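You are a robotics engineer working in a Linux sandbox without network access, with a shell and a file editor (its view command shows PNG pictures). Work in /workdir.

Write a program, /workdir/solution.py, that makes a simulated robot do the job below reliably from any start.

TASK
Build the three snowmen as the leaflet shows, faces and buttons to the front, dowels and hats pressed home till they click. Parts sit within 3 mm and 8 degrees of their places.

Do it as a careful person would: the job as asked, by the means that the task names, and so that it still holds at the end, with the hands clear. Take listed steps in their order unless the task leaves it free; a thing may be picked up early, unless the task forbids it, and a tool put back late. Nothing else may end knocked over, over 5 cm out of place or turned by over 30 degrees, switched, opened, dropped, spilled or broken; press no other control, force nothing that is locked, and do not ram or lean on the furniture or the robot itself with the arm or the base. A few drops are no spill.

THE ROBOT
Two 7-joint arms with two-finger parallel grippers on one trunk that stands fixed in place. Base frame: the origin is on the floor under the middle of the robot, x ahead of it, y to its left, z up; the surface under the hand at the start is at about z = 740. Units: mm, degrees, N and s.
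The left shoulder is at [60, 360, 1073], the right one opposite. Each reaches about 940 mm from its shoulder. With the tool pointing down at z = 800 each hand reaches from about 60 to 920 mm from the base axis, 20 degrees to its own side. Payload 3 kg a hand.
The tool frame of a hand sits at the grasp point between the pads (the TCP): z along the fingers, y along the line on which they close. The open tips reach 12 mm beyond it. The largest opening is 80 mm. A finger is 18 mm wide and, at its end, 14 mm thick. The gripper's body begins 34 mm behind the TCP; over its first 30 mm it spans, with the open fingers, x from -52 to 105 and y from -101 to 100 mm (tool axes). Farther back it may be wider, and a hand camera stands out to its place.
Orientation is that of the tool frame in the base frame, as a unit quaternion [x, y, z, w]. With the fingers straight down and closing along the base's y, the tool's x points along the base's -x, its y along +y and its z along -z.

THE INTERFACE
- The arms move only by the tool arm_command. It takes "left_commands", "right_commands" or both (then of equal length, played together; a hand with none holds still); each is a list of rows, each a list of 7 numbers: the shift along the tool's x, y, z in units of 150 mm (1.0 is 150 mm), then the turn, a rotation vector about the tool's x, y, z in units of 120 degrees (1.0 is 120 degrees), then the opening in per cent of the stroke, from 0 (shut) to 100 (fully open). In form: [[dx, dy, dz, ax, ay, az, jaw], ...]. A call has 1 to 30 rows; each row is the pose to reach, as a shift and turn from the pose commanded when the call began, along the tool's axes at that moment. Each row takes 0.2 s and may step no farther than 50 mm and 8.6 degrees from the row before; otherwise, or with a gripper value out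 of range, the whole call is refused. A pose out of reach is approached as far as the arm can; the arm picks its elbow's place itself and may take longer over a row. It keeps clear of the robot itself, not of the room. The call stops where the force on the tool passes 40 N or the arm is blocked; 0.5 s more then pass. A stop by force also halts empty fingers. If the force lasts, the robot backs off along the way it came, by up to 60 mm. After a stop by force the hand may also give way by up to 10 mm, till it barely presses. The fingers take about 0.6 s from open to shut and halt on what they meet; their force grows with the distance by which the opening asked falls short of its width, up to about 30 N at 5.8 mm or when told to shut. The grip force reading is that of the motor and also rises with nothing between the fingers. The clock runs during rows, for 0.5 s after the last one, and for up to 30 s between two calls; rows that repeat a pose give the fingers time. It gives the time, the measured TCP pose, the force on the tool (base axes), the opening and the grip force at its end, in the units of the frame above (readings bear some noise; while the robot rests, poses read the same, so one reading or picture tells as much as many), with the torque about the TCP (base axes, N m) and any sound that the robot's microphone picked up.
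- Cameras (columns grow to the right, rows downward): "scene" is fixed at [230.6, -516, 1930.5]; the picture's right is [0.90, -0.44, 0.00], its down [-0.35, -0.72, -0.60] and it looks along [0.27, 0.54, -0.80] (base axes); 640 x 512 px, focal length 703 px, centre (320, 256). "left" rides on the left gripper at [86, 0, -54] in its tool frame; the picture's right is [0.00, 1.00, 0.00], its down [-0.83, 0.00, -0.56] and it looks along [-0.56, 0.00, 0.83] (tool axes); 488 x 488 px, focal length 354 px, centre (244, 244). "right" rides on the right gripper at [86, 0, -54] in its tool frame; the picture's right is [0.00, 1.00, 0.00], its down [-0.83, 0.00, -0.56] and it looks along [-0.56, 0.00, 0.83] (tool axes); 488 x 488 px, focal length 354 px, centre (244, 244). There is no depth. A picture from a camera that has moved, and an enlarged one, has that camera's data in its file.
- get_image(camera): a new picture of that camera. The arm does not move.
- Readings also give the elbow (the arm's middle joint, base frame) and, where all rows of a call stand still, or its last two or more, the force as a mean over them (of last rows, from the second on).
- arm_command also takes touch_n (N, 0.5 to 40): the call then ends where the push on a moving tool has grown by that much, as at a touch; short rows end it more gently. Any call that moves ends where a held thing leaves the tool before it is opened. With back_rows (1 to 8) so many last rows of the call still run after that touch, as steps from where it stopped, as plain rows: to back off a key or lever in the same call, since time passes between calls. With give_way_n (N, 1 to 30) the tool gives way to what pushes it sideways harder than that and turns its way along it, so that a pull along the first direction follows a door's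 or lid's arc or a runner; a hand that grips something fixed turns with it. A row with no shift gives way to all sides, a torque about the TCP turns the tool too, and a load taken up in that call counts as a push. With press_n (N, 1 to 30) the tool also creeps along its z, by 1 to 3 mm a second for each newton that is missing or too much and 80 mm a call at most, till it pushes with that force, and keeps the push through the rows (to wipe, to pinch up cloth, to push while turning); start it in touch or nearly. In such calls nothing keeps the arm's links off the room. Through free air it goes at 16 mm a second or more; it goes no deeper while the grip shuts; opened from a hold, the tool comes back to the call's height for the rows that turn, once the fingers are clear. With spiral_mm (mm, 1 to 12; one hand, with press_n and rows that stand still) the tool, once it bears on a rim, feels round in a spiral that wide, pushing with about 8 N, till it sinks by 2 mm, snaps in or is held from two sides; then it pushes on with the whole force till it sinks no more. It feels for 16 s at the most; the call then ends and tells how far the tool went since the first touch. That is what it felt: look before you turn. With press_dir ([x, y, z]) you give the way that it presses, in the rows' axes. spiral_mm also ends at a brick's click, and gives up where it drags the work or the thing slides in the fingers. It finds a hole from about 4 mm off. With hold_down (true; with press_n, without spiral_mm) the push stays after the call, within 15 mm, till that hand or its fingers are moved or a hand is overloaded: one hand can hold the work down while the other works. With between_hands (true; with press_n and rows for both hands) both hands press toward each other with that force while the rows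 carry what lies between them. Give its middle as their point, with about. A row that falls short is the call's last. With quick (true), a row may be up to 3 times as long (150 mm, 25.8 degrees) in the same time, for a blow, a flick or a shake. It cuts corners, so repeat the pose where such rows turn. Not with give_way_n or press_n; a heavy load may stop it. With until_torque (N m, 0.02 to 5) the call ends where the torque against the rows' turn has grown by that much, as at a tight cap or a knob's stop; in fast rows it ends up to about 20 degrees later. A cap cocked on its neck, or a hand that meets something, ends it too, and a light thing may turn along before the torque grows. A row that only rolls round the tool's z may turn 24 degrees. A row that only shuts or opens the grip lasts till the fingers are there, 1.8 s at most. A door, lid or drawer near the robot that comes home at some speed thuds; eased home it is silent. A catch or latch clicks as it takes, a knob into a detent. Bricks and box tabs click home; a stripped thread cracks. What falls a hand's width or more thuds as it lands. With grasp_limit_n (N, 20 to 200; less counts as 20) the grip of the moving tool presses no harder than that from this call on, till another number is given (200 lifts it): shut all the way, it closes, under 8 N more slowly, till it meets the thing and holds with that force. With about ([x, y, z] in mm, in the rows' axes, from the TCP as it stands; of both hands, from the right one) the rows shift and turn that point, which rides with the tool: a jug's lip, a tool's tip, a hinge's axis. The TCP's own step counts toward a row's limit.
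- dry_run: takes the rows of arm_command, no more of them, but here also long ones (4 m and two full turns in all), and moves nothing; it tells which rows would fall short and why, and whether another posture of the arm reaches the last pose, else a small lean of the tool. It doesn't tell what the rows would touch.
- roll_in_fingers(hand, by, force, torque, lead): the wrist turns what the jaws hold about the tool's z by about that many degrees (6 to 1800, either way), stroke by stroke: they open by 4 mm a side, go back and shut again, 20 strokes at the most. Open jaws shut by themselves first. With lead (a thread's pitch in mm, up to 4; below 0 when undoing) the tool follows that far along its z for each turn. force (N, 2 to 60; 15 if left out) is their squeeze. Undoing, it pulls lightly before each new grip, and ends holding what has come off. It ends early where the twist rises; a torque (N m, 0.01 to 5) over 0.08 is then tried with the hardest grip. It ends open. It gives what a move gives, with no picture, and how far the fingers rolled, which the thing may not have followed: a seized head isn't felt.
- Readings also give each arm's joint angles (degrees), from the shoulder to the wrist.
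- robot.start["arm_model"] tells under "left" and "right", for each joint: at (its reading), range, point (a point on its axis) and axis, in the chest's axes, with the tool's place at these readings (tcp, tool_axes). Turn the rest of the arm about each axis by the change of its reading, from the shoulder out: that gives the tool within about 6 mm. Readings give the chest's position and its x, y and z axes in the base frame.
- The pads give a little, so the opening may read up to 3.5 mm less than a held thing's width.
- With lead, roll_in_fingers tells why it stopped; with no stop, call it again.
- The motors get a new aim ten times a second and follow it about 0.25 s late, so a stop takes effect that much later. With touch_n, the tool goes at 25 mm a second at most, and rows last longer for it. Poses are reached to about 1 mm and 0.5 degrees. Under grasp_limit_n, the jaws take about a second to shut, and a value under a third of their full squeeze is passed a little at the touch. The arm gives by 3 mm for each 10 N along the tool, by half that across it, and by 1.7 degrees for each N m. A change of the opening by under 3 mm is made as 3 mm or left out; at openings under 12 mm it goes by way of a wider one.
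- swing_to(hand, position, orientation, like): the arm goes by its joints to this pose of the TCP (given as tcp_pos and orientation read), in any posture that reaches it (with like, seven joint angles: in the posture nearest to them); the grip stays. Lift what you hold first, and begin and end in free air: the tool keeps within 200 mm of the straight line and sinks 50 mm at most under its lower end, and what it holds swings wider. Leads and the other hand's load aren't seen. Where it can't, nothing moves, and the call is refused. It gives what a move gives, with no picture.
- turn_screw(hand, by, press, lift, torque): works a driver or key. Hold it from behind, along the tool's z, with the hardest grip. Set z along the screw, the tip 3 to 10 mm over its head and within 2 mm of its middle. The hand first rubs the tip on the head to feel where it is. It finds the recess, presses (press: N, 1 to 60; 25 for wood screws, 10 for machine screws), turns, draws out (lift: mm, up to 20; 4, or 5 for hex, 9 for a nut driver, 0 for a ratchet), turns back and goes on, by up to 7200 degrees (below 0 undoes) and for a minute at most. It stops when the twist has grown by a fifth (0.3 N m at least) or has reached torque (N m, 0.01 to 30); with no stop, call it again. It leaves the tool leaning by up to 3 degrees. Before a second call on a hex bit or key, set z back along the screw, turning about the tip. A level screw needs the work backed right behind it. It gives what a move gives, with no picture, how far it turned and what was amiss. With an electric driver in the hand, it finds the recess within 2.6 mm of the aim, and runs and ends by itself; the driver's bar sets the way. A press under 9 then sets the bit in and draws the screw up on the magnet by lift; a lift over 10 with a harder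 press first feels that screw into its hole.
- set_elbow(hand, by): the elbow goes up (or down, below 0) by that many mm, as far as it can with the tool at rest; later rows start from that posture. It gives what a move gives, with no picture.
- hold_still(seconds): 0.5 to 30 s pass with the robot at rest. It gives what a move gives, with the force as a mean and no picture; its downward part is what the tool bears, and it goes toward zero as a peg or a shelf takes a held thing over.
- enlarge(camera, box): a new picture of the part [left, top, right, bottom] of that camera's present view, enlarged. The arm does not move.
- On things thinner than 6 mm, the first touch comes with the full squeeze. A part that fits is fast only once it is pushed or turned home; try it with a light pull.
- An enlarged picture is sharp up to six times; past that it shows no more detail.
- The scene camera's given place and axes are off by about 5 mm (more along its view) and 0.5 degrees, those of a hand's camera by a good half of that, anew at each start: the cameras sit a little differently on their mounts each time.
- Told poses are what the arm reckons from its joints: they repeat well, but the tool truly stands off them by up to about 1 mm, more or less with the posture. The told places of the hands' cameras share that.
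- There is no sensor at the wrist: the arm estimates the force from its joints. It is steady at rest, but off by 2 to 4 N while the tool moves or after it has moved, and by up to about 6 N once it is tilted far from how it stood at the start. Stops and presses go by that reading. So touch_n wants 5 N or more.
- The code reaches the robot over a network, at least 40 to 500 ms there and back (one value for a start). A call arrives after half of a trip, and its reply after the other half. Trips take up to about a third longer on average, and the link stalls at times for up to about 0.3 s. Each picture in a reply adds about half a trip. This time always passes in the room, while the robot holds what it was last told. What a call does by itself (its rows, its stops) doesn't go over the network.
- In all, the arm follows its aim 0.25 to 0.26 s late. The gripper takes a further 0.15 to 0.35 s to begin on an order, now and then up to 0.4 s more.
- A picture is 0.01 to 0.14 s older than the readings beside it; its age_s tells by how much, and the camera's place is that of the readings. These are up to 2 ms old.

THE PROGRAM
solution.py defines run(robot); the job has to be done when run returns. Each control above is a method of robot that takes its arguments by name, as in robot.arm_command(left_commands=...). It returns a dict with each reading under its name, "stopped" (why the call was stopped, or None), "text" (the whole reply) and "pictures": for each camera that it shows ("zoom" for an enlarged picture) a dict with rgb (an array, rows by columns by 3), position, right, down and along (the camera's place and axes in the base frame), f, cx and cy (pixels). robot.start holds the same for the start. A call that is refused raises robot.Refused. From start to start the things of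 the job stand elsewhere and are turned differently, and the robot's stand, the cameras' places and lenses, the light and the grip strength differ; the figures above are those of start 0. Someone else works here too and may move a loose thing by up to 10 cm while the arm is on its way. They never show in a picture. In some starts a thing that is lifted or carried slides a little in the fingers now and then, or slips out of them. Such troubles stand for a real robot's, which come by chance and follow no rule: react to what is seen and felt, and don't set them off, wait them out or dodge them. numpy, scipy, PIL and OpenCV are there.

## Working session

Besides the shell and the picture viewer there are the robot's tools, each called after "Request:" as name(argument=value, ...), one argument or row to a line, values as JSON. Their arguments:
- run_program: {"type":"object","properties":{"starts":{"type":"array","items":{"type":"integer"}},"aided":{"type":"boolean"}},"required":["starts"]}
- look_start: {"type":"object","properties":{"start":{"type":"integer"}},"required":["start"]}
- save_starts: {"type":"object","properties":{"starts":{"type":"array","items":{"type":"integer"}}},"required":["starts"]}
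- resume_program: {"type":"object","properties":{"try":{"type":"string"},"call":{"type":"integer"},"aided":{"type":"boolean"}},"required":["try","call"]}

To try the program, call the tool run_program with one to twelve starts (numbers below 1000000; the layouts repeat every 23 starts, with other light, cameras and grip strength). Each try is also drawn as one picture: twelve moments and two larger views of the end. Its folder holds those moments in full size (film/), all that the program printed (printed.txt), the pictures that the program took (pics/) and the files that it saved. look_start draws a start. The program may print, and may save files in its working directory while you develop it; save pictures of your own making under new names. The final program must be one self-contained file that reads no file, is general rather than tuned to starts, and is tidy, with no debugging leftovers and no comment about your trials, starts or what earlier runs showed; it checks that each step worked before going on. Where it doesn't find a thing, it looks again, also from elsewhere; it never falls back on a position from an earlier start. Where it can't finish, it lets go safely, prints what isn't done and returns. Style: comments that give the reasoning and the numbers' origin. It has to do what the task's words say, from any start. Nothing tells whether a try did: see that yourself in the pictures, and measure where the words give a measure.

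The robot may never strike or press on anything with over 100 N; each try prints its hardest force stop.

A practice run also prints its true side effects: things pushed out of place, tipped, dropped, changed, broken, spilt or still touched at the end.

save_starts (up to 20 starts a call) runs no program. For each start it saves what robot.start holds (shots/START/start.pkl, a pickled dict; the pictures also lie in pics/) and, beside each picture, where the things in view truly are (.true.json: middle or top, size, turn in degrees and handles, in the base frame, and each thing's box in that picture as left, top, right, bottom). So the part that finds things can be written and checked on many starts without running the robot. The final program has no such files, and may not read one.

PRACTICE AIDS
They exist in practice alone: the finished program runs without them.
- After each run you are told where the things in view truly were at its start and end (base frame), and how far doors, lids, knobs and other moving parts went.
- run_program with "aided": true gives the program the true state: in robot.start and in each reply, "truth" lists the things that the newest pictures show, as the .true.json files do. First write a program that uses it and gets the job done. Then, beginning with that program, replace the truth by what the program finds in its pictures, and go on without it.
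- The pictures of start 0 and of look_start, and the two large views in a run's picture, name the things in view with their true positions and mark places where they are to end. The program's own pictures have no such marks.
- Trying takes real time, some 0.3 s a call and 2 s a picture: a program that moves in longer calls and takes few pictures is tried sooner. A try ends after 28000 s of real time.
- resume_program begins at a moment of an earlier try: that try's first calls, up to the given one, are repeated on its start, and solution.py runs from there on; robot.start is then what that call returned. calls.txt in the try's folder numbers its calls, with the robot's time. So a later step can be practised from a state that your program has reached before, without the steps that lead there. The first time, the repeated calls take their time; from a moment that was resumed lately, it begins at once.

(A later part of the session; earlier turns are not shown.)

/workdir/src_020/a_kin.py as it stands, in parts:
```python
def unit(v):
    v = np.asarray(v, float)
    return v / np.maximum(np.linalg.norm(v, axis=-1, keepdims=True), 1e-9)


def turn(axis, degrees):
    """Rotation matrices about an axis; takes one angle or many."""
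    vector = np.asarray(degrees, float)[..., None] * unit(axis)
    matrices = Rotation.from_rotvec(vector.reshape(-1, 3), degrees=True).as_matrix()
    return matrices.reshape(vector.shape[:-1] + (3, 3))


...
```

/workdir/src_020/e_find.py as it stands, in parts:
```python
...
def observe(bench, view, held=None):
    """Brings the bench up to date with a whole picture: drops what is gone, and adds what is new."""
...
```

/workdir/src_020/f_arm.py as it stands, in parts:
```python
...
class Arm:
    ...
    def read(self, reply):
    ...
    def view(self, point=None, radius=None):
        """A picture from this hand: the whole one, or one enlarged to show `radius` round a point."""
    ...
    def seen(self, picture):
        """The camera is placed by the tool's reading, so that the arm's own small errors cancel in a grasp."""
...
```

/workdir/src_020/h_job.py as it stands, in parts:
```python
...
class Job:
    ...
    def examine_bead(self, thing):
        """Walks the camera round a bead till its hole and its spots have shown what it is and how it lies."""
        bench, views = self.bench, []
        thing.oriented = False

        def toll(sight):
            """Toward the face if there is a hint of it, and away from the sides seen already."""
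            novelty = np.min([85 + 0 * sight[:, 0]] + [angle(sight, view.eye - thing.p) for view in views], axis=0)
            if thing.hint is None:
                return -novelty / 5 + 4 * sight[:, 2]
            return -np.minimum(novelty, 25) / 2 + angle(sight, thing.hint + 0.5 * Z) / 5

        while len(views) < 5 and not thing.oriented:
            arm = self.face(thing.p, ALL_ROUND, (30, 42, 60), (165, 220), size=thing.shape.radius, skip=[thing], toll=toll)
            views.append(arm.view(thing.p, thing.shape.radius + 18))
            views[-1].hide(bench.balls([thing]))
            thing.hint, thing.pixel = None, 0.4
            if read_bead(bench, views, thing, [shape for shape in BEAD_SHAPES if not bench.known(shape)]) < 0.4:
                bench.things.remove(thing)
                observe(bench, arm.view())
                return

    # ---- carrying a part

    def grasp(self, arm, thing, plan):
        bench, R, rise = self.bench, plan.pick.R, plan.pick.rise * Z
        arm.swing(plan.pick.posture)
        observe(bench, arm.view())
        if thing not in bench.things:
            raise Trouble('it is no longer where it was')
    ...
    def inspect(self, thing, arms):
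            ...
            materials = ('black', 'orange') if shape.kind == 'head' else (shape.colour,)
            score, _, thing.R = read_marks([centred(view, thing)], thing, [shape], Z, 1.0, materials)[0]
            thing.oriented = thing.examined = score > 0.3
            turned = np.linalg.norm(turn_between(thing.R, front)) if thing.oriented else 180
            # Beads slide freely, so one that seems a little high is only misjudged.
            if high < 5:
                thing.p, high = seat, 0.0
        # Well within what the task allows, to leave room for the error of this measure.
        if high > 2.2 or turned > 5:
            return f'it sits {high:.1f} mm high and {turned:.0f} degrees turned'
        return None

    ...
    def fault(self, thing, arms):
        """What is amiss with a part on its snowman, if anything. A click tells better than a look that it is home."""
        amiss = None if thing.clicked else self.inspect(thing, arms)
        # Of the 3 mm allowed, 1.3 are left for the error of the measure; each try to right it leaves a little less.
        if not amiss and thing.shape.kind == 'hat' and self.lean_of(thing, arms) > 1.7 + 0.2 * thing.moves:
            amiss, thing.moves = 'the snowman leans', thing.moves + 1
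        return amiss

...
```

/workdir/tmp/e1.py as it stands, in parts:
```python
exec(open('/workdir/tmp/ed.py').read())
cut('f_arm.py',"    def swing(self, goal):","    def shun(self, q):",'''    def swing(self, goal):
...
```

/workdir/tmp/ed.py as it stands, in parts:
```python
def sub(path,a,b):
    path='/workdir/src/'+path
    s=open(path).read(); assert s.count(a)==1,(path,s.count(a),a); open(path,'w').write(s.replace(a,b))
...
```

```bash
cd /workdir && sed -n 286,340p src/h_job.py; cat src/e_find.py
```

```text
        if best.support < 0.3:
            return
        R = best.R
        if shape.is_bead:
            axis, clear = find_hole([view], best.p, shape.radius, R[:, 2], 16)
            # The grasp itself is truer than this measure, unless the bead has turned by some degrees.
            if clear > 0.5 and angle(axis, R[:, 2]) > 3:
                R = align(R[:, 2], axis) @ R
        thing.p, thing.R = best.p, R
        arm.hold = (thing.p - arm.p) @ arm.R, arm.R.T @ R

    def release(self, arm, gap, rise):
        thing, arm.held = arm.held, None
        arm.line(arm.p, jaw=gap)        # aiming where it is takes the push off before the fingers open
        arm.line(arm.aim[0] + rise * Z, jaw=WIDEST)
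        return thing

    def set_down(self, arm, gap):
        bench, thing = self.bench, arm.held
        for _ in range(3):
            choice = self.approach(arm, on_the_table, gap)
            p, R, view = thing.p - choice.rise * Z, thing.R, arm.view()
            self.gauge_hold(arm, view)
            observe(bench, view, thing)
            if bench.hand_room(choice.p[None], choice.R[None], gap, [thing])[0] > 0 and between(
                    carried(thing.shape.balls, p, R)[None], bench.balls([thing]))[0] > 5:
                break
        else:
            raise Trouble('no spot on the table is free')
        p[2] = bench.ground(p) + thing.shape.stand(R)
        arm.feel(*arm.holding(p - 0.7 * Z, R))
        thing.p, self.focus = np.append(thing.p[:2], p[2]), p
        self.release(arm, gap, choice.rise)
        thing.hint, thing.expected = (thing.R[:, 0], thing.R) if thing.oriented else (None, None)
        thing.examined, thing.pixel, thing.moves = False, np.inf, thing.moves + 1

    # ---- building

    def sight_guide(self, arm, play):
        """Measures the part in the fingers and what it goes onto in one picture, so that the camera's errors cancel.

        Returns the mouth of the socket or the tip of the dowel, and the direction of the way in.
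        """
        bench, thing = self.bench, arm.held
        colour = thing.shape.colour
        view = arm.view()
        self.gauge_hold(arm, view, play)
        if thing.shape.kind == 'dowel':
            arm.line(*arm.holding(bench.socket(colour) + (10 - thing.shape.low) * Z, upright(thing.R)))
            view = arm.view(bench.socket(colour) + 5 * Z, 24)
            self.gauge_hold(arm, view, 0)
            view.hide(bench.balls())
            ring = find_socket(view, colour, bench.socket(colour))
            # Where the fingers hide the ring, its place from the calibration has to do.
            return ring.p if ring.support > 0.4 else bench.socket(colour), Z


# ---------------------------------------------------------------- finding the base and the parts

def find_base(view):
    """Origin and axes of the base, from three painted rings in a row at the right distances; or None."""
    spots = []
    for colour in COLOURS:
        places = [(view.at_height(blob.mean(axis=0), BASE_TOP), len(blob)) for blob in view.blobs(colour)]
        spots.append([place for place, area in places if 100 < area * view.pixel(place) ** 2 < 700])
    found, least = None, 7.0
    for red, green, blue in product(*spots):
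        origin, along = (red + blue) / 2 * (1, 1, 0), unit(red - blue)
        expected = origin + BASE_TOP * Z + np.outer(list(SOCKET_ALONG.values()), along)
        error = np.linalg.norm(expected - (red, green, blue), axis=1).max()
        if error < least:
            found, least = (origin, np.column_stack([np.cross(along, Z), along, Z])), error
    return found


def find_socket(view, colour, near, reach=4.0):
    return fit(disc(colour, SOCKET_RING), near, np.eye(3), [view], reach, slack=(20, 20, 0.01), swell_slack=0.5)


def calibrate(views, bench):
    """A camera's mount error, and the base's pose with it, from the rings in pictures from several sides."""
    seen = []
    for view in views:
        origin, axes = find_base(view) or (bench.origin, bench.axes)
        for colour, along in SOCKET_ALONG.items():
            ring = find_socket(view, colour, origin + along * axes[:, 1] + BASE_TOP * Z)
            if ring.support > 0.7 and view.shows(ring.p + circle(SOCKET_RING, 8)).all():
                seen.append((view, along, view.project(ring.p)))
    if len(seen) < 9:
        return None

    def misses(x):
        """In units of what is to be expected: 0.3 mm for a ring, and the mount's and the table's given errors."""
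        out = [x[:3] / (3, 3, 6), x[3:6] / 0.35, [(x[8] - BASE_TOP) / 0.7]]
        for view, along, uv in seen:
            view.remount(x[:6])
            ring = x[6:9] + along * direction(90 + x[9], 0)
            out.append((view.project(ring) - uv) * view.pixel(ring) / 0.3)
        return np.concatenate(out)

    heading = np.degrees(np.arctan2(bench.axes[1, 0], bench.axes[0, 0]))
    x = least_squares(misses, np.r_[np.zeros(6), bench.point(0, 0, BASE_TOP), heading], loss='soft_l1', f_scale=2).x
    return x[:6], x[6:9] * (1, 1, 0), turn(Z, x[9])


def white_in(views, bench):
    """How a camera sees white in this light. The board round the base tells, as it is lit like the parts."""
    x, y = grid((-95, -80, -65, 65, 80, 95), np.arange(-150, 150, 6))
    points = bench.origin + np.column_stack([x, y, BOARD_TOP + 0 * x]) @ bench.axes.T
    board = np.median(np.vstack([sample(view.rgb, view.project(points))[view.shows(points)] for view in views]), axis=0)
    return NEUTRAL * board / board[1] / BOARD_TINT


def open_table(view, bench):
    """Pixels that show the table, and no furniture, robot, painted ring or known part."""
    columns, rows = np.meshgrid(*(np.arange(1.5, size, 4) for size in view.size))
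    uv = np.stack([columns, rows], axis=-1)
    rays, ground = view.ray(uv), view.at_height(uv, TABLE_TOP + 10)
    free = bench.on_table(ground) & (rays[..., 2] < -0.3)
    for box in OBSTACLES:
        if box.middle[2] + box.half[2] > RACK_TOP:
            entry = box.entry(bench.local(view.eye), rays @ bench.axes, grown=6)
            free &= entry > np.linalg.norm(ground - view.eye, axis=-1)
    free = cv2.resize(free.astype(np.uint8), view.size.tolist(), interpolation=cv2.INTER_NEAREST)
    balls = np.vstack([bench.balls()] + [(*bench.socket(colour), SOCKET_RING) for colour in COLOURS]) + (0, 0, 0, 2.5)
    view.discs(free, balls, np.zeros(len(balls)))
    for thing in bench.things:
        view.paint(free, thing.p + thing.shape.points @ thing.R.T, 0)
    return (free > 0) & (view.robot == 0)


def resting(bench, view, uv, stand):
    """Where an origin seen at that pixel is, if it stands so high over a surface; one place for each surface."""
    places = []
    for top in sorted({box.middle[2] + box.half[2] for box in SURFACES}):
        place = view.at_height(uv, top + stand)
        if bench.on_table(place) and bench.ground(place) <= top and (bench.ground(place + circle(7, 6)) == top).any():
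            places.append(place)
    return places


def size_up(bench, views, p, radius, reach):
    """The bead whose size suits a round outline near p, with its place on the surface under it."""
    uv, found = views[0].project(p), []
    for shape in sorted(BEAD_SHAPES, key=lambda shape: abs(shape.radius - radius))[:1]:
        for place in resting(bench, views[0], uv, 0.93 * shape.radius):
            for _ in range(2):
                result = fit(shape.pieces, place, np.eye(3), views, reach, (20, 20, 1.5), swell_slack=5)
                measured = shape.radius + result.swell
                before, shape = shape, min(BEAD_SHAPES, key=lambda shape: abs(shape.radius - measured))
                place = views[0].at_height(views[0].project(result.p), place[2] + shape.radius - before.radius)
            found.append((result.support, shape, result.p))
    return max(found, key=lambda entry: entry[0], default=(0, None, None))


def discover_beads(bench, view, free):
    white = ((view.share['white'] > 0.5) & (view.share['hat'] < 0.5) & free).astype(np.uint8)
    filled = np.zeros_like(white)
    cv2.drawContours(filled, cv2.findContours(cv2.morphologyEx(white, cv2.MORPH_OPEN, np.ones((5, 5))),
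                                              cv2.RETR_EXTERNAL, cv2.CHAIN_APPROX_SIMPLE)[0], -1, 1, -1)
    depth = cv2.distanceTransform(filled, cv2.DIST_L2, 5)
    for _ in range(14):
        _, pixels, _, uv = cv2.minMaxLoc(depth)
        if pixels < 5:
            return
        cv2.circle(depth, uv, int(1.6 * pixels), 0, -1)
        place = view.at_height(uv, TABLE_TOP + 25)
        radius = pixels * view.pixel(place) * (view.ray(uv) @ view.axes[:, 2]) ** 0.3
        if radius > 6:
            support, shape, p = size_up(bench, [view], place, radius + 1, 6)
            if support > 0.5:
                shown, alike = view.match(shape.pieces, p, np.eye(3))
                if shown > 0.6 and alike > 0.6:
                    yield Thing(shape, p, np.eye(3))


def refit(bench, thing, views, reach=4.0):
    """A fit with the freedom that the part has where it is: on its surface, or about a dowel's foot."""
    shape, flat = thing.shape, abs(thing.R[2, 2]) > 0.999
    if thing.is_standing_dowel():
        play = 0.3 if thing.built else 1.5
        return fit(shape.pieces, thing.p, thing.R, views, reach, (play, play, 0.7), tilt_slack=2, pivot=shape.low)
    if bench.engaged(thing):
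        return fit(shape.pieces, thing.p, thing.R, views, reach, (0.7, 0.7, 1.2))
    sink = thing.p[2] - bench.ground(thing.p) - shape.stand(thing.R)
    p, play = (thing.p - sink * Z, 0.4) if flat and thing.oriented and abs(sink) < 3 else (thing.p, 1.2)
    return fit(shape.pieces, p, thing.R, views, reach, (20, 20, play if shape.is_bead else 0.3),
               tilt_slack=0.01 if flat or shape.is_bead else 0.3, swell_slack=0.3 if thing.named else 1.0)


def band_shows(thing, views):
    """Only the band tells whose hat it is; from above it hardly shows."""
    band = []
    for view in views:
        pieces, labels, _ = view.draw(thing.shape.pieces, thing.p, thing.R)
        band += list(view.share[thing.shape.colour][labels == 1 + pieces.index(thing.shape.pieces[1])])
    return sum(band) > max(25, 0.4 * len(band))


def likeliest(bench, view, options):
    """That of the guessed parts which the picture bears out best once it is fitted, if any."""
    options.sort(key=lambda thing: -view.match(thing.shape.pieces, thing.p, thing.R)[1])
    best, most = None, 0.0
    for thing in options[:8]:
        thing.p, thing.R, support, swell = refit(bench, thing, [view], 5)
        shown, alike = view.match(thing.shape.pieces, thing.p, thing.R)
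        score = support + alike - abs(swell) / 4
        if shown > 0.7 and support > 0.5 and alike > 0.45 and score > most:
            best, most = thing, score
    if best and best.shape.kind == 'hat':
        best.named = band_shows(best, [view])
    return best


def discover_standing_dowels(bench, view, _):
    """Dowels stand in the rack's holes, or loose in a socket."""
    feet = [bench.point(RACK.middle[0], y, RACK_FLOOR) for y in RACK_HOLES]
    feet += [bench.socket(colour) - SOCKET_DEPTH / 2 * Z for colour in COLOURS]
    for colour in COLOURS:
        dowel = SHAPES['dowel', colour]
        tips = [(view.at_height(blob.mean(axis=0), foot[2] - dowel.low), foot)
                for blob in view.blobs(colour) for foot in feet]
        yield likeliest(bench, view, [Thing(dowel, tip, align(Z, tip - foot))
                                      for tip, foot in tips if np.linalg.norm((tip - foot)[:2]) < 14])


def patches_of(view, shape, free):
    """Middles (pixels) of the free patches that have about the size and the colour of a scarf, hat or dowel's tip."""
    blobs = [(blob.mean(axis=0), len(blob)) for blob in view.blobs(shape.pieces[-1].material, free)]
    least = 200 if shape.kind == 'hat' else 50
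    return [uv for uv, count in blobs if least < count * view.pixel(view.at_height(uv, BASE_TOP)) ** 2 < 2500]


def discover_upright(bench, view, free):
    """Hats and scarves that stand as they came."""
    for shapes in [[SHAPES['hat', colour] for colour in COLOURS]] + [[SHAPES['scarf', colour]] for colour in COLOURS]:
        for uv in patches_of(view, shapes[0], free):
            yield likeliest(bench, view, [Thing(shape, place - (shape.low + shape.high) / 2 * Z, np.eye(3)) for shape in shapes
                                          for place in resting(bench, view, uv, (shape.high - shape.low) / 2)])


def observe(bench, view, held=None):
    """Brings the bench up to date with a whole picture: drops what is gone, and adds what is new."""
    certain = [thing for thing in bench.things
               if thing is held or thing.built or thing.named and bench.engaged(thing)]
    for thing in [thing for thing in bench.things if thing not in certain]:
        view.hide(bench.balls([thing]))
        shown, alike = view.match(thing.shape.pieces, thing.p, thing.R)
        pixel = view.pixel(thing.p)
        if shown < 0.6 or not in_sight(bench, view.eye, thing.p):
            continue
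        result = refit(bench, thing, [view])
        if thing.shape.is_bead and not (thing.named or thing.examined) and result.support < 0.7:
            # One that was partly hidden when it was first seen may have been taken for a smaller one.
            support, shape, p = size_up(bench, [view], thing.p, thing.shape.radius + 4, 7)
            if support > max(0.7, result.support + 0.1):
                thing.shape, thing.p, result = shape, p, result._replace(p=p, support=support)
        moved = np.linalg.norm(result.p - thing.p) > 4 + 2 * max(pixel, min(thing.pixel, 2))
        if alike < 0.35 or moved and result.support > 0.5:
            bench.things.remove(thing)
        elif result.support > 0.5:
            certain.append(thing)
            if pixel < 1.3 * thing.pixel or np.linalg.norm(result.p - thing.p) > 2 + 2 * pixel:
                thing.p, thing.R, thing.pixel = result.p, result.R, pixel
    for discover in (discover_standing_dowels, discover_upright, discover_beads):
        view.hide(bench.balls())
        for thing in filter(None, discover(bench, view, open_table(view, bench))):
            balls = thing.balls()[None]
            # Parts touch at most; one that would lie inside another, or in the furniture, is a false sighting.
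            if min(between(balls, bench.balls())[0], bench.room(balls, OBSTACLES[1:])[0] + 6) > -4:
                twin = [other for other in bench.things if other.shape is thing.shape and thing.named and other.named]
                if not any(other in certain or other.pixel < view.pixel(thing.p) / 2 for other in twin):
                    bench.things = [other for other in bench.things if other not in twin] + [thing]
                    thing.pixel = view.pixel(thing.p)
    for thing in bench.things:
        if not thing.oriented and thing.hint is None:
            view.hide(bench.balls([thing]))
            spots = [spot for colour in COLOURS + ('orange',) for spot in spots_on(view, thing, colour, 0.1)]
            thing.hint = unit(np.mean(spots, axis=0)) if spots else None


def in_sight(bench, eye, point):
    """Whether no furniture stands between."""
    ray = unit(point - eye) @ bench.axes
    return all(box.entry(bench.local(eye), ray) > np.linalg.norm(point - eye) - 15 for box in OBSTACLES)


def patches_on(view, thing, material, border):
    """Middles (pixels) of the patches of a material on a bead, up to `border` mm beyond its outline."""
    inside = np.zeros_like(view.robot)
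    view.paint(inside, thing.p + circle(thing.shape.radius + border, 32) @ align(Z, view.eye - thing.p).T, 1)
    inside = (inside > 0) & (view.front > np.linalg.norm(thing.p - view.eye) - thing.shape.radius)
    least = 2.0 / view.pixel(thing.p) ** 2
    return np.array([blob.mean(axis=0) for blob in view.blobs(material, inside) if len(blob) > least]).reshape(-1, 2)


def spots_on(view, thing, material, least_facing):
    """Directions from a bead's middle to the spots of a material that face the camera."""
    rays = view.ray(patches_on(view, thing, material, 0.5))
    nearest = view.eye + rays * (rays @ (thing.p - view.eye))[:, None] - thing.p
    facing = np.sqrt(np.maximum(0, 1 - np.sum(nearest ** 2, axis=1) / thing.shape.radius ** 2))
    return (nearest / thing.shape.radius - facing[:, None] * rays)[facing > least_facing]


def find_hole(views, p, radius, axis=None, spread=8.0):
    """A bead's axis (either way along it) from the rim of its hole, and how clear the rim is (0 to 1)."""
    def clearness(axes, step):
        frames, scores = align(Z, axes), np.zeros((len(views), len(axes)))
        for score, view in zip(scores, views):
            ends = axes * np.sign(axes @ (view.eye - p))[:, None] * BEAD_FLAT * radius
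            near = np.sum(unit(ends) * unit(view.eye - p - ends), axis=1) > 0.3
            if near.any():
                offset = max(step, 0.8 * view.pixel(p))
                inner, outer = (p + ends[near, None] + circle(BEAD_MOUTH + side, 24) @ frames[near].transpose(0, 2, 1)
                                for side in (-offset, offset))
                uv = view.project(inner), view.project(outer)
                # The hole is darker than its flat rim; an eighth is a clear step. Buttons are dark but coloured.
                darker = np.clip((sample(view.light, uv[1]) - sample(view.light, uv[0])) / 0.12, -1, 1)
                plain = sample(view.share['white'], uv[1]) * sample(view.share['white'] + view.share['black'], uv[0])
                score[near] = np.mean(darker * plain * view.shows(outer), axis=1)
        return scores

    if axis is None:
        axes = dome(3500)
        axis, spread = axes[(np.maximum(clearness(axes, 0.9), 0) ** 2).sum(axis=0).argmax()], 3.0
    for spread, step in ((spread, 0.6), (spread / 5, 0.35)):
        axes = unit(np.column_stack([*grid(*[np.radians(np.linspace(-spread, spread, 15))] * 2), np.ones(225)]))
        axes = axes @ align(Z, axis).T
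        scores = clearness(axes, step)
        total = (np.maximum(scores, 0) ** 2).sum(axis=0)
        axis = unit(np.maximum(total - 0.9 * total.max(), 1e-9) @ axes)
    return axis, scores[:, total.argmax()].max()


def read_marks(views, thing, shapes, axis, head_start=0.0, materials=COLOURS + ('black', 'orange')):
    """Which of these beads, which way up on the axis and how turned, puts its spots where the pictures have them.

    Returns (score, shape, orientation) for each bead and way up, the best first. A spot where it should be
    counts for up to one, and one that is missing or too many counts one against. A bead with its top along
    the axis has the `head_start` over one upside down.
    """
    readings, p = [], thing.p
    for shape, (up, score) in product(shapes, ((axis, 0.0), (-axis, -head_start))):
        R = align(Z, up) @ turn(Z, np.arange(0, 360, 0.5))
        readings.append([np.full(len(R), score), shape, R])
    for view in views:
        seen = {material: patches_on(view, thing, material, 13 if material == 'orange' else 2)
                for material in materials}
        plain = {colour: len(spots_on(view, thing, colour, 0.45)) * (colour in materials) for colour in COLOURS}
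        for score, shape, R in readings:
            unexplained = sum(plain.values())
            for material, place in [mark for mark in shape.marks if mark[0] in materials]:
                points = p + R @ place
                facing = np.sum(unit(points - p) * unit(view.eye - points), axis=1)
                weight = np.clip((facing + 0.3 * (material == 'orange') - 0.15) / 0.3, 0, 1) * view.shows(points)
                apart = cdist(view.project(points), seen[material]).min(axis=1, initial=1e4) * view.pixel(p)
                # A spot is found to about a millimetre, or to 4 degrees round a large bead.
                near = 1 / (1 + (apart / max(1.8, 0.1 * shape.radius)) ** 2)
                score += weight * (2 * near - 1)
                if plain.get(material):
                    unexplained = unexplained - (weight > 0) * (apart < 4)
            score -= np.maximum(unexplained, 0)
    return sorted(((score.max(), shape, R[score.argmax()]) for score, shape, R in readings), key=lambda entry: -entry[0])


def centred(view, thing):
    """The view, shifted so that the bead is just where it is believed to be; two postures differ by a millimetre."""
    slack_axes = align(Z, view.eye - thing.p)
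    result = fit(thing.shape.pieces, thing.p, thing.R, [view], 3.0, (3, 3, 0.01), slack_axes, swell_slack=0.5)
    view = copy(view)
    view.eye = view.eye + (thing.p - result.p) * (result.support > 0.4)
    return view


def read_bead(bench, views, thing, shapes):
    """Places, names and orients a bead from close pictures, as far as they allow. Returns the outline's support."""
    if thing.named:
        thing.p, _, support, _ = refit(bench, thing, views)
    else:
        support, shape, p = size_up(bench, views, thing.p, thing.shape.radius, 4)
        thing.shape, thing.p = (shape, p) if shape else (thing.shape, thing.p)
    shifted = [centred(view, thing) for view in views]
    axis, clear = find_hole(shifted, thing.p, thing.shape.radius)
    if support < 0.4 or clear < 0.3:
        return support
    # A bead lies on a flat end or on a facet, which gives its tilt better than the hole's rim does.
    axis = axis if axis[2] > 0 else -axis
    rest = min(thing.shape.rests, key=lambda tilt: abs(tilt - angle(axis, Z)))
    if abs(rest - angle(axis, Z)) < 13:
        axis = direction(np.degrees(np.arctan2(axis[1], axis[0])), 90 - rest)
    expected = thing.expected
    as_left = expected is not None and abs(axis @ expected[:, 2]) > 0.9
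    axis = -axis if as_left and axis @ expected[:, 2] < 0 else axis
    thing.R = align(Z, axis)
    shapes = [thing.shape] if thing.named else [shape for shape in shapes if abs(shape.radius - thing.shape.radius) < 2.6]
    # One that lies as the hand has left it keeps its top, unless the spots clearly show that this was mistaken.
    readings = read_marks(shifted, thing, shapes, axis, 1.2 * as_left)
    if readings and readings[0][0] > 0:
        (score, shape, R), rival = readings[0], readings[1][0]
        thing.hint = R[:, 0]
        # Spots seen at the bead's limb are placed badly, and don't tell top from bottom.
        if min(angle(R[:, 0], view.eye - thing.p) for view in views) < 62 and score > max(0.45, rival + 0.6):
            thing.shape, thing.R, thing.named, thing.oriented = shape, R, True, True
    if not thing.oriented and as_left and (expected[2, 0] < -0.4 or len(views) >= 3):
        # Its spots are out of sight, so its turn is taken from the hand as well.
        thing.R, thing.oriented = align(expected[:, 2], axis) @ expected, True
    if thing.oriented:
        thing.p = refit(bench, thing, views).p
    return support


def triangulate(bench, views, material, p):
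    """The middle of the free patch of a material near p, from the pictures that show it; None if only one does."""
    rays = [view.ray(np.argwhere((view.share[material] > 0.5) & open_table(view, bench))[:, ::-1]) for view in views]
    for reach in 40, 30, 25:
        across, eyes = [], []
        for view, all_rays in zip(views, rays):
            near = all_rays[np.linalg.norm(np.cross(all_rays, p - view.eye), axis=1) < reach]
            if len(near) * view.pixel(p) ** 2 > 40:
                middle = unit(near.mean(axis=0))
                across.append(np.eye(3) - np.outer(middle, middle))
                eyes.append(view.eye)
        if len(eyes) < 2:
            return None
        p = np.linalg.solve(sum(across) + 1e-3 * np.eye(3), np.einsum('nij,nj->i', across, eyes) + 1e-3 * p)
    return p


def laid(bench, shape, p, R):
    """The pose nearest to (p, R) in which a part lies still on the surface under it."""
    axis = R[:, 2]
    rest = min(shape.rests, key=lambda tilt: abs(tilt - angle(axis, Z)))
    R = align(axis, direction(np.degrees(np.arctan2(axis[1], axis[0])), 90 - rest)) @ R
    return np.append(p[:2], bench.ground(p) + shape.stand(R)), R


def read_part(bench, views, shapes, near):
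    """The scarf, hat or dowel near a place, in whatever pose it has fallen, from close pictures; or None."""
    middle = triangulate(bench, views, shapes[0].pieces[-1].material, near)
    if middle is None:
        return None
    guesses = [(shape, middle - axis * (shape.painted[0].span[0] + shape.high) / 2, align(Z, axis))
               for shape in shapes for axis in np.vstack([dome(60)] if shape.is_soft else [dome(60), -dome(60)])]
    guesses.sort(key=lambda guess: -sum(view.cover(guess[0].painted, *guess[1:]) for view in views))
    # A neighbour of the same colour draws the middle aside, so it is also tried upright just where it was expected.
    guesses[7:] = [(shape, *laid(bench, shape, p, np.eye(3))) for shape in shapes for p in (middle, near)]
    found = []
    for shape, p, R in guesses:
        p, R, _, _ = fit(shape.painted, p, R, views, 5.0, (10, 10, 10), tilt_slack=12)
        # The short painted tip leaves a dowel's slope in doubt; the faint bare shaft has to settle it.
        for slope in (-14, -7, 0, 7, 14) if shape.kind == 'dowel' else [0]:
            sloped = turn(unit(np.cross(Z, R[:, 2]) + 1e-9), slope) @ R
            found.append((0.0, shape, fit(shape.pieces, p, sloped, views, 5.0, (10, 10, 10), tilt_slack=12)))
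        # Most parts lie flat and don't lean on anything, and then their height and tilt are known exactly.
        for slack in 12, 3, 0.01:
            result = fit(shape.pieces, *laid(bench, shape, p, R), views, 5.0, (10, 10, 0.1), tilt_slack=slack)
            p, R = result.p, result.R
        found.append((0.12, shape, result))
    # A true fit has some 80 % of its outline borne out; one with less is only taken after a third picture.
    best, most, least = None, 0.0, 0.75 if len(views) < 3 else 0.45
    for bonus, shape, (p, R, support, _) in found:
        thing, alike = Thing(shape, p, R), np.mean([view.match(shape.pieces, p, R)[1] for view in views])
        # It can neither be sunk into the table nor hang in the air.
        balls = thing.balls()[None]
        rests = bench.room(balls, SURFACES)[0] > -5 and min(bench.room(balls)[0], between(balls, bench.balls())[0]) < 2
        if rests and support > least and alike > 0.5 and support + alike + bonus > most:
            best, most = thing, support + alike + bonus
    if best and len(shapes) > 1:
        best.named = band_shows(best, views)
    return best
```

```bash
cd /workdir && cat > tmp/e80.py <<'EOF'
exec(open('/workdir/tmp/ed.py').read())
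sub('h_job.py', "if high > 2.2 or turned > 5:", "if high > 2.2 or turned > 4:")
sub('h_job.py', "# Of the 3 mm allowed, 1.3 are left for the error of the measure; each try to right it leaves a little less.",
 "# Of the 3 mm allowed, half is left for the error of the measure; each try to right it leaves a little less.")
sub('h_job.py', "> 1.7 + 0.2 * thing.moves", "> 1.5 + 0.2 * thing.moves")
sub('h_job.py', """                observe(bench, arm.view())
                return

    # ---- carrying a part
""", """                observe(bench, arm.view())
                return
        if not thing.oriented:
            # Its face is likeliest on the side not seen. Taken to be there, it is turned to the robot when set down.
            unseen = -sum(unit(view.eye - thing.p) for view in views)
            x, y, _ = (unseen if thing.hint is None else thing.hint) @ thing.R
            thing.R = thing.R @ turn(Z, np.degrees(np.arctan2(y, x)))

    # ---- carrying a part
""")
sub('h_job.py', "thing.hint, thing.expected = (thing.R[:, 0], thing.R) if thing.oriented else (None, None)",
 "thing.hint, thing.expected = thing.R[:, 0], thing.R if thing.oriented else None")
EOF
python3 tmp/e80.py; grep -n "hint\|expected" src/*.py | head -40; cat src/f_arm.py
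```

```text
src/c_world.py:104:        self.hint = None            # the way its face seemed to look in a distant picture
src/c_world.py:105:        self.expected = None        # the orientation in which the hand has set it down
src/e_find.py:14:        expected = origin + BASE_TOP * Z + np.outer(list(SOCKET_ALONG.values()), along)
src/e_find.py:15:        error = np.linalg.norm(expected - (red, green, blue), axis=1).max()
src/e_find.py:38:        """In units of what is to be expected: 0.3 mm for a ring, and the mount's and the table's given errors."""
src/e_find.py:221:        if not thing.oriented and thing.hint is None:
src/e_find.py:224:            thing.hint = unit(np.mean(spots, axis=0)) if spots else None
src/e_find.py:336:    expected = thing.expected
src/e_find.py:337:    as_left = expected is not None and abs(axis @ expected[:, 2]) > 0.9
src/e_find.py:338:    axis = -axis if as_left and axis @ expected[:, 2] < 0 else axis
src/e_find.py:345:        thing.hint = R[:, 0]
src/e_find.py:349:    if not thing.oriented and as_left and (expected[2, 0] < -0.4 or len(views) >= 3):
src/e_find.py:351:        thing.R, thing.oriented = align(expected[:, 2], axis) @ expected, True
src/e_find.py:390:    # A neighbour of the same colour draws the middle aside, so it is also tried upright just where it was expected.
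src/h_job.py:190:            """Toward the face if there is a hint of it, and away from the sides seen already."""
src/h_job.py:192:            if thing.hint is None:
src/h_job.py:194:            return -np.minimum(novelty, 25) / 2 + angle(sight, thing.hint + 0.5 * Z) / 5
src/h_job.py:200:            thing.hint, thing.pixel = None, 0.4
src/h_job.py:208:            x, y, _ = (unseen if thing.hint is None else thing.hint) @ thing.R
src/h_job.py:324:        thing.hint, thing.expected = thing.R[:, 0], thing.R if thing.oriented else None


# ---------------------------------------------------------------- one arm

class Trouble(Exception):
    """A step went wrong; the job looks again and tries anew."""


class Arm:
    """Moves one arm clear of the bench, and takes pictures with its camera."""

    # Starting postures for the search: three elbow swivels, both wrist bends, three rolls of the hand.
    SEEDS = np.array([(-swivel, 20, swivel, 115, bend, 50, roll)
                      for swivel in (-35, 0, 35) for bend in (-50, 50) for roll in (-165, -45, 75)], float)

    def __init__(self, robot, side, bench):
        self.robot, self.side, self.bench = robot, side, bench
        start = robot.start
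        self.chain = Chain(start['arm_model'][side], start['chest position'], start['chest axes'])
        self.limbs = self.limb_spheres()
        self.other = None
        self.mount, self.white = np.zeros(6), NEUTRAL       # the camera's errors, till it is calibrated
        self.held = self.hold = None        # the thing in the fingers, and its pose in the tool frame
        self.pick = self.meant = None       # where it was taken, and the hold that was planned
        self.jaw = self.gripped = WIDEST    # the opening asked for, and that read at the last grasp
        self.shunned = np.zeros((0, 7))     # postures that couldn't be got to, or that have led to a bump
        self.read(start)
        self.aim = self.p, self.R

    def limb_spheres(self):
        """Spheres round the links, as (link, spheres in the model's posture); sizes from pictures."""
        points, axes = self.chain.points, self.chain.axes
        shoulder, bend, elbow, wrist, flange = points[[1, 2, 3, 5, 6]]
        forearm = axes[4] * np.sign(axes[4] @ (wrist - elbow))
        back = -self.chain.tool_axes[:, 2]
        return [(2, np.array([(*shoulder + (bend - shoulder) * share, 65) for share in (0.5, 0.75, 1)])),
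                (3, np.array([(*elbow + side * axes[3], 62) for side in (-50, 50)]
                             + [(*wrist - run * forearm, 62) for run in (240, 310, 380)])),
                (4, np.array([(*wrist - run * forearm - side * axes[5], 50)
                              for run, side in ((0, 0), (0, 75), (80, 75), (160, 50))])),
                (5, np.array([(*flange + run * back, 50) for run in (70, 115)]))]

    def spheres(self, q):
        R, t = self.chain.links(q)
        return np.concatenate([carried(balls, t[:, link], R[:, link]) for link, balls in self.limbs], axis=1)

    def body(self):
        """Spheres round the whole arm as it stands now."""
        hand = np.array([(0, y, -70, 50) for y in (-65, 0, 65)] + [(0, 0, -15, 55), (85, 0, -65, 30)], float)
        return np.vstack([self.spheres(self.q)[0], carried(hand, self.p, self.R)])

    def read(self, reply):
        self.p = np.array(reply[self.side + '_tcp_pos'], float)
        self.R = Rotation.from_quat(reply[self.side + '_orientation']).as_matrix()
        self.q = np.array(reply[self.side + '_joint angles'], float)
        self.width, self.squeeze = reply[self.side + '_grip_width'], reply[self.side + '_finger_force']
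        if self.held:
            self.held.p, self.held.R = self.p + self.R @ self.hold[0], self.R @ self.hold[1]
        return reply

    def has_lost(self):
        """The fingers close further once a hard part has left them; a soft one pushes back with about 2 N."""
        return self.squeeze < 0.55 if self.held.shape.is_soft else self.width < self.gripped / 2

    # ---- planning

    def limb_room(self, q):
        """Clearance of the links, less 15 mm since the elbow doesn't follow the plan exactly."""
        balls, others = self.spheres(q), np.vstack([TRUNK, self.other.body(), self.bench.balls([self.held])])
        return np.minimum(self.bench.room(balls), between(balls, others)) - 15

    def clearance(self, q):
        """Clearance of the whole arm and what it holds, in each posture."""
        p, R = self.chain.tool(q)
        hand = carried(np.array([(0, y, -60, 75) for y in (-50, 50)], float), p, R)
        least = [self.limb_room(q), between(hand, np.vstack([TRUNK, self.other.body()])),
                 self.bench.hand_room(p, R, max(self.jaw, self.width), [self.held])]
        if self.held:
            balls = carried(carried(self.held.shape.balls, *self.hold), p, R)
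            least += [self.bench.room(balls), between(balls, self.bench.balls([self.held]))]
        return np.min(least, axis=0)

    def reaches(self, p, R):
        """A quick first test of tool poses, by the wrist, which lies 207 mm behind the TCP.

        It has to be within the 807 mm that the arm's links add up to, and clear of the furniture.
        """
        wrist = p - 207 * R[..., 2]
        room = np.min([box.distance(self.bench.local(wrist)) for box in OBSTACLES], axis=0)
        return (np.linalg.norm(wrist - self.chain.points[1], axis=-1) < 800) & (room > 60)

    def postures(self, p, R, way=()):
        """For each tool pose: a posture that reaches it, and its cost (inf if there is none).

        With `way`, a list of shifts from the poses, the tool has to pass all these places in straight
        moves, and the posture is that at the last. The cost is seconds of travel plus a toll for strained joints.
        """
        chain = self.chain
        wrist = p - 207 * R[:, :, 2] - chain.points[1]
        heading = np.degrees(np.arctan2(wrist[:, 1], wrist[:, 0])) * chain.axes[0, 2]
        seeds = self.SEEDS + heading[:, None, None] * np.eye(7)[0]
        seeds = np.concatenate([seeds, np.broadcast_to(self.q, (len(p), 1, 7))], axis=1)
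        pose = np.repeat(np.nonzero(self.reaches(p, R))[0], seeds.shape[1])
        q, toll = seeds[np.unique(pose)].reshape(-1, 7), np.zeros(len(pose))
        best, cost = np.zeros((len(p), 7)), np.full(len(p), np.inf)
        for i, shift in enumerate([0, *way]):
            if not len(q):
                return best, cost
            q, miss = chain.solve(q, (p + shift)[pose], R[pose], 6 if i else 24, keep=6 if i else 9)
            pose, q, toll = (values[miss < 1] for values in (pose, q, toll))
            if len(q):
                room = self.limb_room(q)
                margin = np.minimum(q - chain.low, chain.high - q)
                strain = (np.maximum(0, 25 - margin) ** 2).sum(axis=1) / 100
                strain += np.maximum(0, 30 - room) / 15 + np.maximum(0, 8 - room)
                toll = np.maximum(toll, strain)
                pose, q, toll = (values[room > 0] for values in (pose, q, toll))
        # Postures near the seeds' plain one keep the elbow up and the moves between them short.
        total = toll + np.abs(q - self.q).max(axis=1, initial=0) / 40 + (np.abs(q[:, 2]) + np.abs(q[:, 4]) / 2) / 60
        total += np.maximum(0, np.abs(q[:, 2]) - 75) / 4 + 40 * (cdist(q, self.shunned, 'chebyshev') < 14).sum(axis=1)
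        for i in np.argsort(-total):
            best[pose[i]], cost[pose[i]] = q[i], total[i]
        return best, cost

    def swing_room(self, a, b):
        """Least clearance while the joints go straight from a to b, but for that near a tight start or end."""
        q = np.linspace(a, b, 3 + int(np.abs(b - a).max() / 2))     # 2 degrees move the hand by up to 30 mm
        room = self.clearance(q)
        at_ends, tight = room[[0, -1]], np.minimum(room[1:], room[:-1]) < 30
        if room.min() > 0 and tight.any():
            finer = np.linspace(q[:-1][tight], q[1:][tight], 5)[1:4].reshape(-1, 7)
            q, room = np.vstack([q, finer]), np.append(room, self.clearance(finer))
        # The arm strays from the line by next to nothing at its ends, and the more the farther from them.
        due = (at_ends - 1.5 + 0.5 * cdist(q, [a, b], 'chebyshev')).min(axis=1)
        return room[room < due].min(initial=FAR)

    def detours(self, goal, spread, random):
        """Postures at both ends of a swing and in between, with the tool raised and moved aside by chance."""
        shares = np.vstack([np.zeros((8, 7)), np.ones((8, 7)), random.uniform(0.1, 0.9, (16, 7))])
        q = self.q + (goal - self.q) * shares
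        p, R = self.chain.tool(q)
        p += random.normal(0, spread, p.shape) + random.uniform(20, 240, (len(p), 1)) * Z
        return self.chain.solve(q + random.normal(0, spread / 8, q.shape), p, R, 8, keep=6)[0]

    def route(self, goal, refused=()):
        """The quickest chain of free swings to a posture. Where it finds none, it tries wider and passes closer."""
        random = np.random.default_rng(len(refused))
        nodes, rooms = np.array([self.q, goal]), {}
        for spread, margin in (0, 22), (20, 22), (50, 22), (70, 16), (90, 11), (90, 7), (120, 4):
            if spread:
                nodes = np.vstack([nodes, self.detours(goal, spread, random)])
            room = self.clearance(nodes)
            seconds = 1.5 + cdist(nodes, nodes, 'chebyshev') / 40       # as timed: 40 degrees a second
            seconds[2 + np.nonzero(room[2:] < margin)[0]] = np.inf
            for ends in refused:
                start, end = cdist(ends, nodes, 'chebyshev') < 4
                seconds[np.ix_(end, start)] = np.inf
            # Only the swings of the best chain so far are tested; 60 tests take about a second.
            for _ in range(60):
                before = dijkstra(seconds, indices=1, return_predecessors=True)[1]
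                if before[0] < 0:
                    break
                path = [0]
                while path[-1] != 1:
                    path.append(before[path[-1]])
                for a, b in zip(path, path[1:]):
                    if (a, b) not in rooms:
                        rooms[a, b] = self.swing_room(nodes[a], nodes[b])
                    if rooms[a, b] < margin:
                        seconds[b, a] = np.inf
                        break
                else:
                    return [q for a, b in zip(path, path[1:]) for q in self.split(nodes[a], nodes[b])]
        self.shun(goal)
        raise Trouble('no free way for the arm')

    def split(self, a, b):
        """A swing in as many parts as keep the tool within the 200 mm aside and 50 mm down that swing_to allows.

        The robot may also change the tool's lean evenly and not as the joints would; the two have to be alike.
        """
        p, R = self.chain.tool(np.linspace(a, b, 15))
        aside = np.linalg.norm(p - np.linspace(p[0], p[-1], 15), axis=1).max()
        down = p[[0, -1], 2].min() - p[:, 2].min()
        if aside < 170 and down < 35 and angle(R[:, 2], np.linspace(R[0, 2], R[-1, 2], 15)).max() < 4:
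            return [b]
        return self.split(a, (a + b) / 2) + self.split((a + b) / 2, b)

    # ---- moving

    def swing(self, goal):
        """Goes through free air to a posture, by another way if the robot refuses one."""
        refused = []
        while len(refused) < 4:
            for q in self.route(goal, refused):
                before = self.q
                try:
                    stopped = self.swing_straight(q)
                except self.robot.Refused:
                    refused.append([before, q])
                    break
                if stopped and 'left the tool' not in stopped:
                    # It has met something unknown, and backs off the way it came.
                    self.shun(goal)
                    with suppress(self.robot.Refused):
                        self.swing_straight(before)
                if stopped:
                    raise Trouble(stopped)
            else:
                return
        self.shun(goal)
        raise Trouble('the robot refuses the way')

    def swing_straight(self, q):
        """Returns why the move was stopped, if it was."""
        (p,), (R,) = self.chain.tool(q)
        reply = self.read(self.robot.swing_to(hand=self.side, position=p.tolist(), like=q.tolist(),
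                                              orientation=Rotation.from_matrix(R).as_quat().tolist()))
        self.aim = (self.p, self.R) if reply['stopped'] else (p, R)
        return reply['stopped']

    def hang_at(self, place):
        """Brings the hand to a place, its fingers down and its camera toward the trunk."""
        if np.linalg.norm(self.p - place) > 10:
            (q,), (cost,) = self.postures(np.array([place], float), hand_axes([180], [0]))
            if np.isinf(cost):
                raise Trouble(f'the {self.side} arm cannot get out of the way')
            self.swing(q)

    def shun(self, q):
        self.shunned = np.vstack([self.shunned, q])

    def line(self, p, R=None, pace=30.0, jaw=None, **options):
        """Goes straight to a pose by `pace` mm a row at most, there sets the opening if one is given."""
        p0, R0 = self.aim
        R = R0 if R is None else R
        shift, spin = (p - p0) @ R0, turn_between(R0, R) @ R0
        count = int(min(np.ceil(max(np.linalg.norm(shift) / pace, np.linalg.norm(spin) / 6)), 29))
        steps = [((i + 1) / count, self.jaw) for i in range(count)]
        if jaw is not None or not steps:
            self.jaw = self.jaw if jaw is None else min(jaw, WIDEST)
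            steps.append((1, self.jaw))
        rows = [[*(share * shift / 150).tolist(), *(share * spin / 120).tolist(), 100 * float(opening) / WIDEST]
                for share, opening in steps]
        reply = self.read(self.robot.arm_command(**{self.side + '_commands': rows}, **options))
        # Rows count from the pose last commanded; a stop or a press makes that the pose reached.
        self.aim = (self.p, self.R) if reply['stopped'] or 'press_n' in options else (p, R)
        return reply

    def feel(self, p, R=None, force=7, pace=30.0):
        """Goes straight toward a pose till it meets something.

        The force reading jumps by some newtons as a move begins, so a stop far from the goal is tried again.
        """
        last = np.inf
        while True:
            reply = self.line(p, R, pace, touch_n=force)
            left = np.linalg.norm(self.p - p)
            if not reply['stopped'] or left < 3 or left > last - 1.5 or 'left the tool' in reply['stopped']:
                return reply
            last = left

    def holding(self, p, R):
        """The tool's pose when the part that it holds has this one."""
        tool = R @ self.hold[1].T
        return p - tool @ self.hold[0], tool

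    def grip(self, jaw):
        return self.line(self.aim[0], jaw=jaw)

    def pinch(self, width):
        """Grips a soft part with about 2 N. Where the fingers overshoot or press too little, they open and try again."""
        for share in 0.91, 0.895, 0.895, 0.88:
            replies = [self.grip(jaw) for jaw in (width + 1, share * width, share * width)]
            if self.width > (share - 0.01) * width and self.squeeze > 1.4 and not replies[-1]['stopped']:
                return

    # ---- looking

    def view(self, point=None, radius=None):
        """A picture from this hand: the whole one, or one enlarged to show `radius` round a point."""
        if point is None:
            reply = self.robot.get_image(camera=self.side)
        else:
            lean = self.R @ turn(Y, -CAMERA_LEAN)
            local = (point - self.p - self.R @ CAMERA_PLACE) @ lean
            half = int(np.clip(354 * (radius + 4) / max(local[2], 1), 42, 244))
            middle = np.clip(244 + 354 * np.array([local[1], -local[0]]) / max(local[2], 1), half, 488 - half)
            left, top = int(middle[0]) - half, int(middle[1]) - half
            reply = self.robot.enlarge(camera=self.side, box=[left, top, left + 2 * half, top + 2 * half])
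        return self.seen(reply['pictures'][self.side if point is None else 'zoom'])

    def seen(self, picture):
        """The camera is placed by the tool's reading, so that the arm's own small errors cancel in a grasp."""
        view = View(dict(picture, position=self.p + self.R @ CAMERA_PLACE), self.mount, self.white)
        for box in fingers(self.width):
            grown = box.middle + (box.grid() - box.middle) * (1 + 1.2 / box.half)
            view.paint(view.robot, self.p + grown @ self.R.T, 1)
        others = self.other.body()
        view.discs(view.robot, others, np.ones(len(others)))
        view.hide(self.bench.balls())
        return view

    def camera_poses(self, point, azimuth, elevation, distance):
        """Tool poses whose camera looks at the point along these headings and dips; both ways up."""
        R = np.concatenate([hand_axes(azimuth + 180, elevation - 90 + CAMERA_LEAN),
                            hand_axes(azimuth, 90 - elevation + CAMERA_LEAN)])
        sight = np.tile(direction(azimuth, -elevation) * np.reshape(distance, (-1, 1)), (2, 1))
        return point - sight - R @ CAMERA_PLACE, R
```

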